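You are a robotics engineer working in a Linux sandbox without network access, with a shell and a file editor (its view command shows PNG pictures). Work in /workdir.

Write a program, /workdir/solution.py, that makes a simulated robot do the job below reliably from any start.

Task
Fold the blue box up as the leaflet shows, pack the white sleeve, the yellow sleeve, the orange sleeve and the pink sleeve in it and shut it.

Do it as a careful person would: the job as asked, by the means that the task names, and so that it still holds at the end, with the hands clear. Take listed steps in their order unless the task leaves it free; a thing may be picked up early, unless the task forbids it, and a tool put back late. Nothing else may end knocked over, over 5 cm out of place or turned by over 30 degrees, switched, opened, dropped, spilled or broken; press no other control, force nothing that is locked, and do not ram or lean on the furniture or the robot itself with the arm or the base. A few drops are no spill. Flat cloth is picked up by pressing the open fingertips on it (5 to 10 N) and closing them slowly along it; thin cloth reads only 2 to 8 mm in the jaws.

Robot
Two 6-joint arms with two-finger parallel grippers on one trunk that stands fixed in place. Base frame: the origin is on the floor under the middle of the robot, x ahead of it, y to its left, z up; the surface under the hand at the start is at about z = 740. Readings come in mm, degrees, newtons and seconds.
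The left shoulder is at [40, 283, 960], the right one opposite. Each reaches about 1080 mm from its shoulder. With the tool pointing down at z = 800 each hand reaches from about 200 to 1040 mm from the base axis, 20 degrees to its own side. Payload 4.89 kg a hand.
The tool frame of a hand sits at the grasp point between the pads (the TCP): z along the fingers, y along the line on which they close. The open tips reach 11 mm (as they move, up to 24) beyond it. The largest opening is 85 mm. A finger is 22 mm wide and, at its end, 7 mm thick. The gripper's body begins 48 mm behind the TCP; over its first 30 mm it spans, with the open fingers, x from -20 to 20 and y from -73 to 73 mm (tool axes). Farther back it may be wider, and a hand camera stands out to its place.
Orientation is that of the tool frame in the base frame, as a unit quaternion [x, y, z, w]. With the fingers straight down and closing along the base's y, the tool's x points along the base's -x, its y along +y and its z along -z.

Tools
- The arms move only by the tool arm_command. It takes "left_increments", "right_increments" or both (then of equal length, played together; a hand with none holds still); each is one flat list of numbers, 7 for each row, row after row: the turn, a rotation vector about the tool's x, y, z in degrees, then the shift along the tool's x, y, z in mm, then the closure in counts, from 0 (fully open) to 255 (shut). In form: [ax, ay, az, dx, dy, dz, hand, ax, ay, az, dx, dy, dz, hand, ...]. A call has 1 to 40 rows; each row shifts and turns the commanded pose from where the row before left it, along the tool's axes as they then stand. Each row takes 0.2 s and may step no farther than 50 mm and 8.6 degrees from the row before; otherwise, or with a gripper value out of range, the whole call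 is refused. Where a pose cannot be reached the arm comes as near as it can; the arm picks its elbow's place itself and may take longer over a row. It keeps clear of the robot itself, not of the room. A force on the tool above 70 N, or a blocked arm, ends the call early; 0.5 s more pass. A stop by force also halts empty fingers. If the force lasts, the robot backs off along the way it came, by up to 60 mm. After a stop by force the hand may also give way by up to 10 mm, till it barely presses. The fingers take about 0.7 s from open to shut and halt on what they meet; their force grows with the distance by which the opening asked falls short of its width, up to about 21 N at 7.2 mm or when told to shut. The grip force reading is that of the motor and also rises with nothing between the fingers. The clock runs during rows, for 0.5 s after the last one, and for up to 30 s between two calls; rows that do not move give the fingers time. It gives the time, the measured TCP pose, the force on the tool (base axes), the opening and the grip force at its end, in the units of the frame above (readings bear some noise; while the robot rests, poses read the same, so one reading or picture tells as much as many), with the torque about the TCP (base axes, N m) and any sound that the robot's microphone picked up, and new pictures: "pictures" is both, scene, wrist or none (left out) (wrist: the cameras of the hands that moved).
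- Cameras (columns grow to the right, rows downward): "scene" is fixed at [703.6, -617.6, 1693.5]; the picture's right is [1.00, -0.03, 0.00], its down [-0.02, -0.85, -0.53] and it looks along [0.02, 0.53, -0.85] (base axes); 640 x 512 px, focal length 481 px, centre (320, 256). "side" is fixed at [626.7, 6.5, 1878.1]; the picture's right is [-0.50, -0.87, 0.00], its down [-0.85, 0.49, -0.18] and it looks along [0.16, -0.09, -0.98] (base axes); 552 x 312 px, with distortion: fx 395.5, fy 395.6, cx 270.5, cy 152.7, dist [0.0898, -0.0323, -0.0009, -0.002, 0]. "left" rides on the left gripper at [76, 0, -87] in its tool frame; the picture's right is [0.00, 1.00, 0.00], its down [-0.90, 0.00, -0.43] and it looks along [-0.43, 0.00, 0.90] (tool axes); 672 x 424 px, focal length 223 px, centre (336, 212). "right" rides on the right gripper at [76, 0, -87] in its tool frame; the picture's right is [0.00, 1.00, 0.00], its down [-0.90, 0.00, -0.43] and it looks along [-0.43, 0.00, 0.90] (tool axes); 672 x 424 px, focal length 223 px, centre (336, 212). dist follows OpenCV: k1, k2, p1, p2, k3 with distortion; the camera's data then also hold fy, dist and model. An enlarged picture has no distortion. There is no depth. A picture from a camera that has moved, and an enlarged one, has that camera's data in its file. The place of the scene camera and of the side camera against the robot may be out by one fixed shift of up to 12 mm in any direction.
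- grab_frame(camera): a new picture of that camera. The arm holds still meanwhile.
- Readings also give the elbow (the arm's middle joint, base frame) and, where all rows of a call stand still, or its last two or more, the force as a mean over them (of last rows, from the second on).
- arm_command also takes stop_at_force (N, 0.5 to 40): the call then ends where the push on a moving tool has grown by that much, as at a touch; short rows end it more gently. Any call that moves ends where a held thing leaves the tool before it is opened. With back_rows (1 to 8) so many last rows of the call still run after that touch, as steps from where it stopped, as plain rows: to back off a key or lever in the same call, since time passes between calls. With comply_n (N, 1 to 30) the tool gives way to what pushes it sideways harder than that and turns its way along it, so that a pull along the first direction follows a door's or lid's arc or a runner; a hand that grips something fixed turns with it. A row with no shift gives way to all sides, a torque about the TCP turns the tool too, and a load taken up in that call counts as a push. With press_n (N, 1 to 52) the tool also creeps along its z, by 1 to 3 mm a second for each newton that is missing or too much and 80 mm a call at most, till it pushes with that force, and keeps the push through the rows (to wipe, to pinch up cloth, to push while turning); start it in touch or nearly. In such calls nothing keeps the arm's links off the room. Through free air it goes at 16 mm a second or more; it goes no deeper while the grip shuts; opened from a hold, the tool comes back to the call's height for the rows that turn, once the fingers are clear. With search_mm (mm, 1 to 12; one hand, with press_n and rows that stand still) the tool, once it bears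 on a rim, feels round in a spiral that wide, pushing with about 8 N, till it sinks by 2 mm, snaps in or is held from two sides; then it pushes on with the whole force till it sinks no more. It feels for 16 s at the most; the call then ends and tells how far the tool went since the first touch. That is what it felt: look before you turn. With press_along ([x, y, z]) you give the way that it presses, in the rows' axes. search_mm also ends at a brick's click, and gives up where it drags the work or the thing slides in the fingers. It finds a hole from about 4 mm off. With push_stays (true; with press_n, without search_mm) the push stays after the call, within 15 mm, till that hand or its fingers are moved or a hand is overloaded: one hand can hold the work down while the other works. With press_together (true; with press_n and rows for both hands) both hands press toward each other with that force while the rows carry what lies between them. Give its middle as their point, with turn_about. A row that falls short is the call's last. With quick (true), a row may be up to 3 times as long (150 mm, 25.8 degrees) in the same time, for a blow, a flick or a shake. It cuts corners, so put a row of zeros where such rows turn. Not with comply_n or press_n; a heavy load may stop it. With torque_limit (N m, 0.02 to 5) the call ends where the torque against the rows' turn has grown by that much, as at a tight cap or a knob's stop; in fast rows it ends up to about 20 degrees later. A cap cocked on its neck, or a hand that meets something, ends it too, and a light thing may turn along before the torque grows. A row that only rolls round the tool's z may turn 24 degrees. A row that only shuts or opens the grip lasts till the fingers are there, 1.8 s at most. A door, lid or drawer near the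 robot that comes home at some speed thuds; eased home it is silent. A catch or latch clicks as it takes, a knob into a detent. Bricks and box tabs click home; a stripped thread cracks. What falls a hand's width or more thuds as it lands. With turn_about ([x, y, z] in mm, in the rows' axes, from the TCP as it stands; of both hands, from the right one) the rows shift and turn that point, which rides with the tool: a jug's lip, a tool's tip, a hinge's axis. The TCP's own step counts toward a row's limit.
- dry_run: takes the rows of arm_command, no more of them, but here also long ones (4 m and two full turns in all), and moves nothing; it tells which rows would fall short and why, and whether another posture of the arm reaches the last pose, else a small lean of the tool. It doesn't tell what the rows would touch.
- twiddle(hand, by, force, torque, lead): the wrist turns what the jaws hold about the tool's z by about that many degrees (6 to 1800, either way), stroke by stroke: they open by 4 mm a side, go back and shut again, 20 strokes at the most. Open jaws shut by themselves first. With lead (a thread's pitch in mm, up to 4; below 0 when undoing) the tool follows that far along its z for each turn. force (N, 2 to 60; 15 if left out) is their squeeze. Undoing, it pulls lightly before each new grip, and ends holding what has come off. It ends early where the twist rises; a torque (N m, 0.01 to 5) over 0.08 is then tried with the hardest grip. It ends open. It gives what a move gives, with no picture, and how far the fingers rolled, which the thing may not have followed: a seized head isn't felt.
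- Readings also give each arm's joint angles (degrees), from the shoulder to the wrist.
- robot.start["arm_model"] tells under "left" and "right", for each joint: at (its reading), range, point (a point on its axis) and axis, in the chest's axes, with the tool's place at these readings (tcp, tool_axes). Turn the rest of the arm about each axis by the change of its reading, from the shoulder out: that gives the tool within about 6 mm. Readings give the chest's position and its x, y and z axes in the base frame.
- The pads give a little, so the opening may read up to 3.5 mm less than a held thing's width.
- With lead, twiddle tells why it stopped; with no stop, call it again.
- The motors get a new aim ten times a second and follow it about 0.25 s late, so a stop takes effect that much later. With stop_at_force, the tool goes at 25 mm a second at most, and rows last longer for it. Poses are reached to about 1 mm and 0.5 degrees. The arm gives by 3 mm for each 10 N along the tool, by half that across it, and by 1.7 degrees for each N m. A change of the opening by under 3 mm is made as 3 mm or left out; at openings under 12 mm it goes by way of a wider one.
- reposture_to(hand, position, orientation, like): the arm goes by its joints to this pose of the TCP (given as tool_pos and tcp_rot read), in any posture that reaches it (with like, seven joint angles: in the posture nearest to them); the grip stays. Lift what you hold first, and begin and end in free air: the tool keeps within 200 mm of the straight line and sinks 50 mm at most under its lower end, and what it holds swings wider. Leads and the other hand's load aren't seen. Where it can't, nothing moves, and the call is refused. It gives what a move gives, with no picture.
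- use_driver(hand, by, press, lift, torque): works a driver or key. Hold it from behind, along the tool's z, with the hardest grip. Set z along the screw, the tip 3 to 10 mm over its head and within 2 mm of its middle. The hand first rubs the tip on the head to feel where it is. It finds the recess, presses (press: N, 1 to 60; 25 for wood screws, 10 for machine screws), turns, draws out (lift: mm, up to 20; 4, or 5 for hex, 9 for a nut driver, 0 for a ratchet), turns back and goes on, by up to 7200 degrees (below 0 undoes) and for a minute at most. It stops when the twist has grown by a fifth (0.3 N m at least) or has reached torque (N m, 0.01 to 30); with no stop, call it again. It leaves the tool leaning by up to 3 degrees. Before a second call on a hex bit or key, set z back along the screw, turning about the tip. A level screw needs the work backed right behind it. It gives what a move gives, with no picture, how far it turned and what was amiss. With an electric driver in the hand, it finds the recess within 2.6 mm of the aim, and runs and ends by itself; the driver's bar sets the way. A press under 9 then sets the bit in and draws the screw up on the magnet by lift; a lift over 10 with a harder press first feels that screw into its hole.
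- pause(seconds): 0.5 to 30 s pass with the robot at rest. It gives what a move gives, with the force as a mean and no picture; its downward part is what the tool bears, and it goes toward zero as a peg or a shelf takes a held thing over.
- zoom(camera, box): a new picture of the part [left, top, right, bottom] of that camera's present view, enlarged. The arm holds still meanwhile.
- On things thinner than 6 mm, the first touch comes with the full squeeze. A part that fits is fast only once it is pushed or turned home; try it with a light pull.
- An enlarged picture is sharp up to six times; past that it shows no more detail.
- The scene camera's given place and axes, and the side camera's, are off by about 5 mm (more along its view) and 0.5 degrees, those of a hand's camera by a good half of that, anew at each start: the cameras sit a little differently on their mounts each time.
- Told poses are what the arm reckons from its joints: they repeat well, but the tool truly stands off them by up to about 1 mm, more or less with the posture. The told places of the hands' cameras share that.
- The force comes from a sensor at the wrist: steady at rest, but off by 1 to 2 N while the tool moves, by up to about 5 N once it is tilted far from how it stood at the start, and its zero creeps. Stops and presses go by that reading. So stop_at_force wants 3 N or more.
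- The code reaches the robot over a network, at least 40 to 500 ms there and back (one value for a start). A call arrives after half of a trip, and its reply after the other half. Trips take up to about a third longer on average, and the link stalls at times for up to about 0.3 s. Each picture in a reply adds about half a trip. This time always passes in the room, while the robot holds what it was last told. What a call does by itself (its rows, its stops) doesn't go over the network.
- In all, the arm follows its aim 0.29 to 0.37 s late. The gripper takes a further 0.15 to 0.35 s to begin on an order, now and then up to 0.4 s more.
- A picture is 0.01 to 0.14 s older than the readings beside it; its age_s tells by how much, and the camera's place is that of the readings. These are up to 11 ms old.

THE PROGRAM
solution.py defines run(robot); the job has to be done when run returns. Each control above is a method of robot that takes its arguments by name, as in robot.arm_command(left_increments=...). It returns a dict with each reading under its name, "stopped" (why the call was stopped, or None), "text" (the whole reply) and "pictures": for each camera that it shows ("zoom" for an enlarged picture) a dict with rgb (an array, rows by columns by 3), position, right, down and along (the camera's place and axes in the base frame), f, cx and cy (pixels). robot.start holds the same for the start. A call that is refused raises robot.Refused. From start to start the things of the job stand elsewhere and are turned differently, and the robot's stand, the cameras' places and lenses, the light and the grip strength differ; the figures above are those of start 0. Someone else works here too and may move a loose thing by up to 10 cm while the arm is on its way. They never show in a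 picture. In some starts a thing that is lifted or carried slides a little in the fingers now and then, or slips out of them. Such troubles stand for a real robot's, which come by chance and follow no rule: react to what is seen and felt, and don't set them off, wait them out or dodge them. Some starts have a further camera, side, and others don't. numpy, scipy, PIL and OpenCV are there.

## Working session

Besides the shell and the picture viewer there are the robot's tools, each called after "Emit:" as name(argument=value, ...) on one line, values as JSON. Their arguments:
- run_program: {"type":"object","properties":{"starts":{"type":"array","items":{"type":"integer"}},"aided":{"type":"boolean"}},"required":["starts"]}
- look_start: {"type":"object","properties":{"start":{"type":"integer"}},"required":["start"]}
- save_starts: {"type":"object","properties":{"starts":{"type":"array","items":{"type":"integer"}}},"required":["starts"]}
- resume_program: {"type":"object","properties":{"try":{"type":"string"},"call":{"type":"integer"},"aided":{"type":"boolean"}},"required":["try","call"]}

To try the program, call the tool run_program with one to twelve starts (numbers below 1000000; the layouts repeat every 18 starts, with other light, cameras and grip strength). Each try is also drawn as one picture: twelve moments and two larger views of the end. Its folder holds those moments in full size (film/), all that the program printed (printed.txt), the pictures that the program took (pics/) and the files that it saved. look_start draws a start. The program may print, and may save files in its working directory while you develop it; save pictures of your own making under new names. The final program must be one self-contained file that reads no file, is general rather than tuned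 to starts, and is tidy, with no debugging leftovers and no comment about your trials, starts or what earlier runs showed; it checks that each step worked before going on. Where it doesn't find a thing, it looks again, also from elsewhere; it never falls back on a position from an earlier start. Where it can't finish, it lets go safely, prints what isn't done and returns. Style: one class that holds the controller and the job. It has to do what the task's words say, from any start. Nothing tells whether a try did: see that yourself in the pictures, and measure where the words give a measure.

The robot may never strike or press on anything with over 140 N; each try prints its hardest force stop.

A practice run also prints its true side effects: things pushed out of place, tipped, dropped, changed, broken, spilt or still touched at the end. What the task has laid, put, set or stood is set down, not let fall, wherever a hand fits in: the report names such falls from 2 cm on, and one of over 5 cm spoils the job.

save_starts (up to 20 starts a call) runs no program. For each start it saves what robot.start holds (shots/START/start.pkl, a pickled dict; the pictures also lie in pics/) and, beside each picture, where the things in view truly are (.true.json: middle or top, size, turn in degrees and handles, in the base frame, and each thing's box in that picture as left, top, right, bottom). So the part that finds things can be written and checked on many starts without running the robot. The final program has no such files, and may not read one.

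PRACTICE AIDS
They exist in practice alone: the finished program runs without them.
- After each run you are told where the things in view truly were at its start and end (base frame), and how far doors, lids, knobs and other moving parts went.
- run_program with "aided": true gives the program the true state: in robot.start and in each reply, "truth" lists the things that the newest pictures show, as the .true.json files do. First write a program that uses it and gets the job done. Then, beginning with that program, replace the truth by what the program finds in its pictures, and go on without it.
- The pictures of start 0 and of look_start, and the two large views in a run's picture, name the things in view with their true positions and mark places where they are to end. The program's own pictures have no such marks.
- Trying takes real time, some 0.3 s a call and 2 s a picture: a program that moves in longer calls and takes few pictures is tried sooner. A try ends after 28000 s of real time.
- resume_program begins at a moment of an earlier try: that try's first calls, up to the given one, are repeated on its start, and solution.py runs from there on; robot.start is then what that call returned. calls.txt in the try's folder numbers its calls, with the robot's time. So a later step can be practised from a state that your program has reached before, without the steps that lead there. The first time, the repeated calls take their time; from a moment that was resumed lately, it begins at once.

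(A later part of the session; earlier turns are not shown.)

View /workdir/dev/v.png

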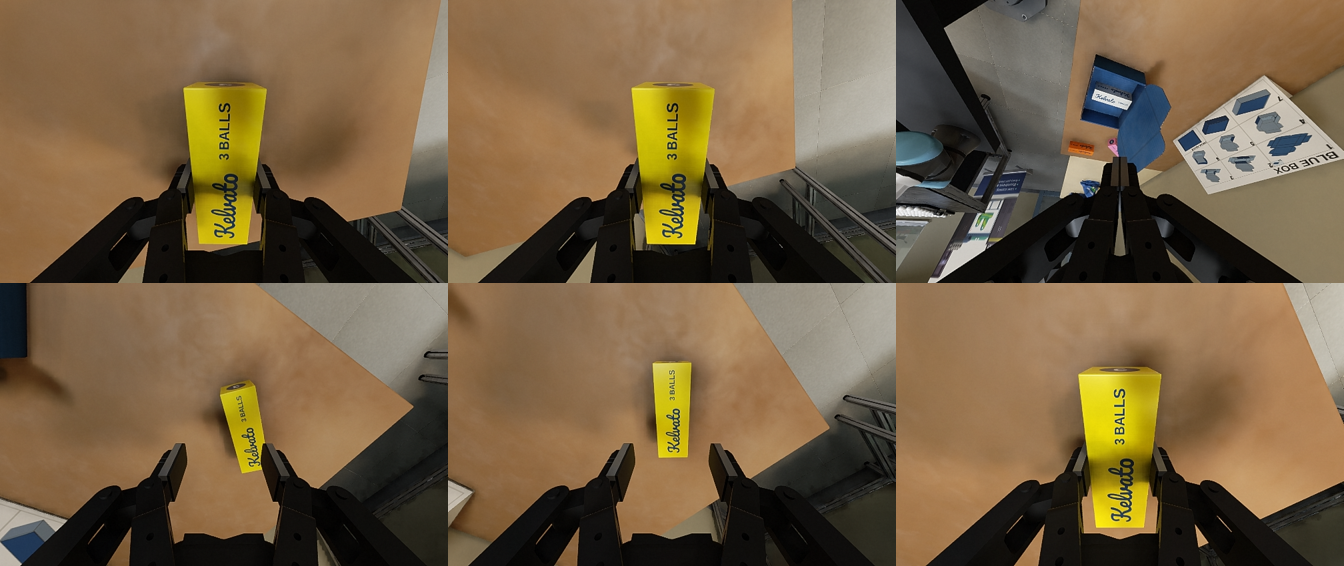

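View /workdir/runs/083_start82/film.png

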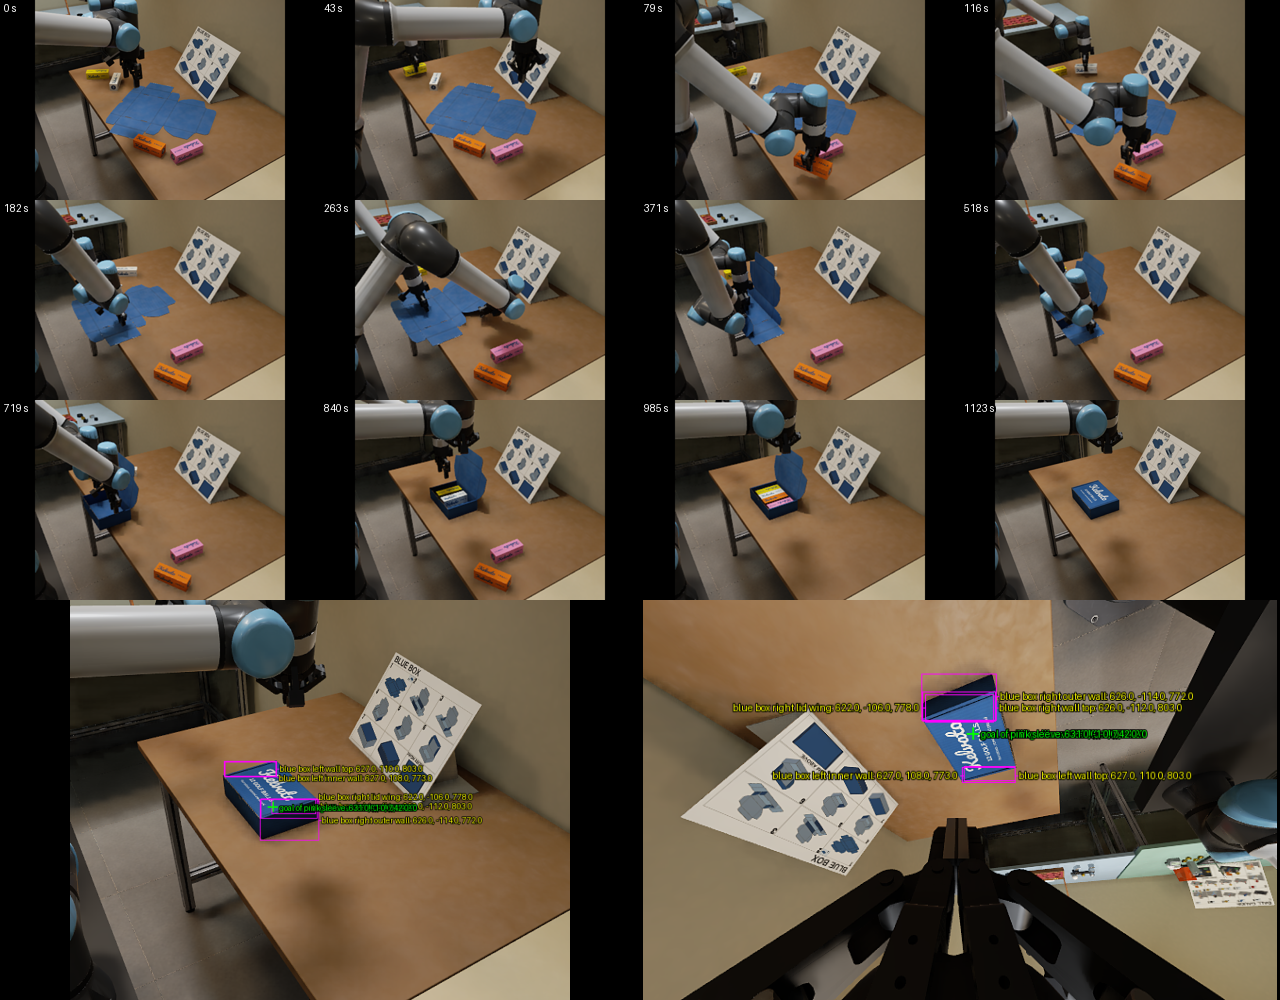

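View /workdir/runs/083_start86/film.png

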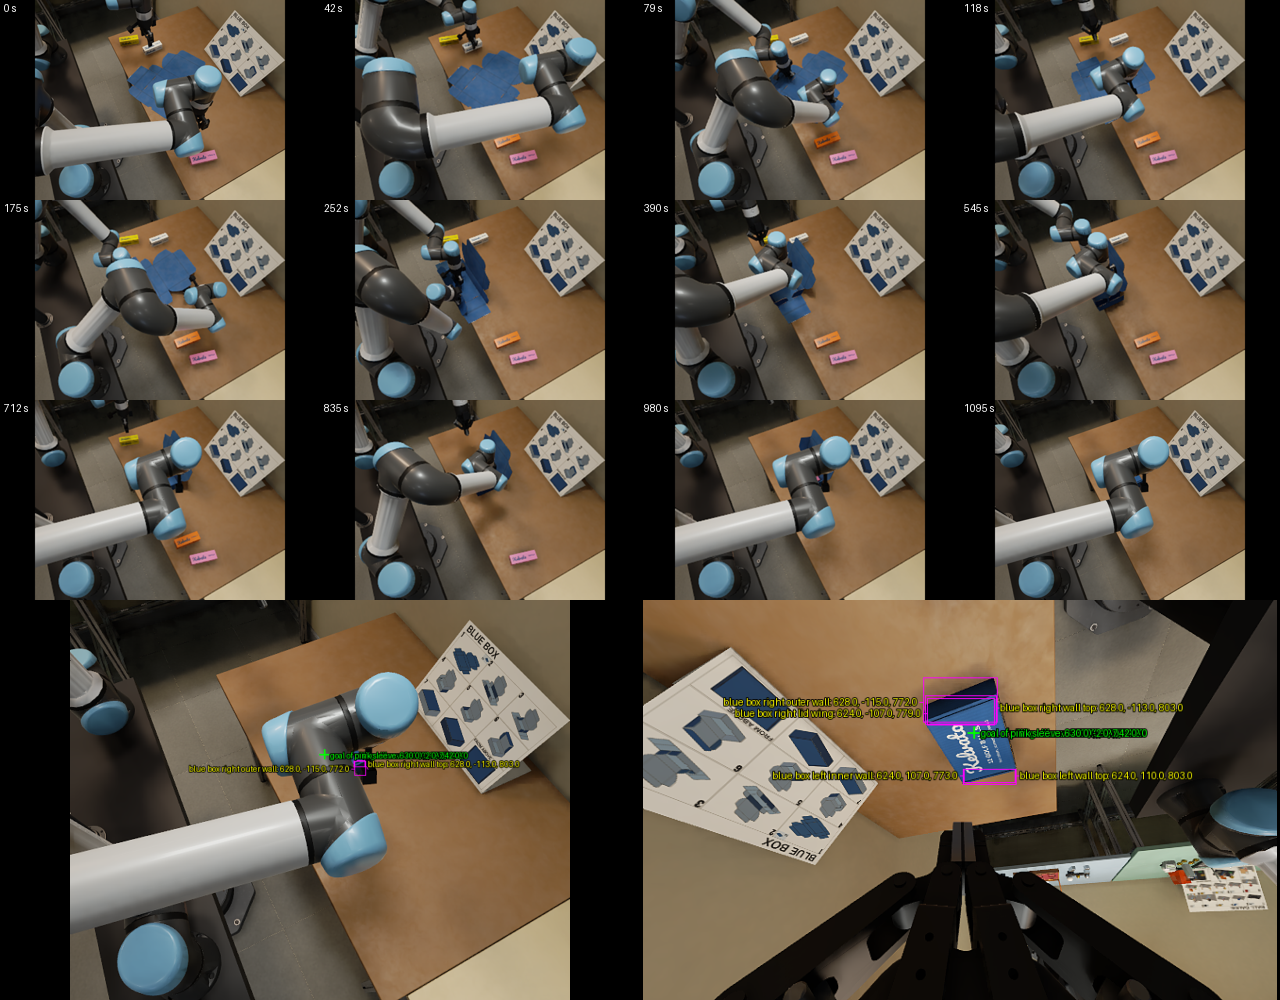

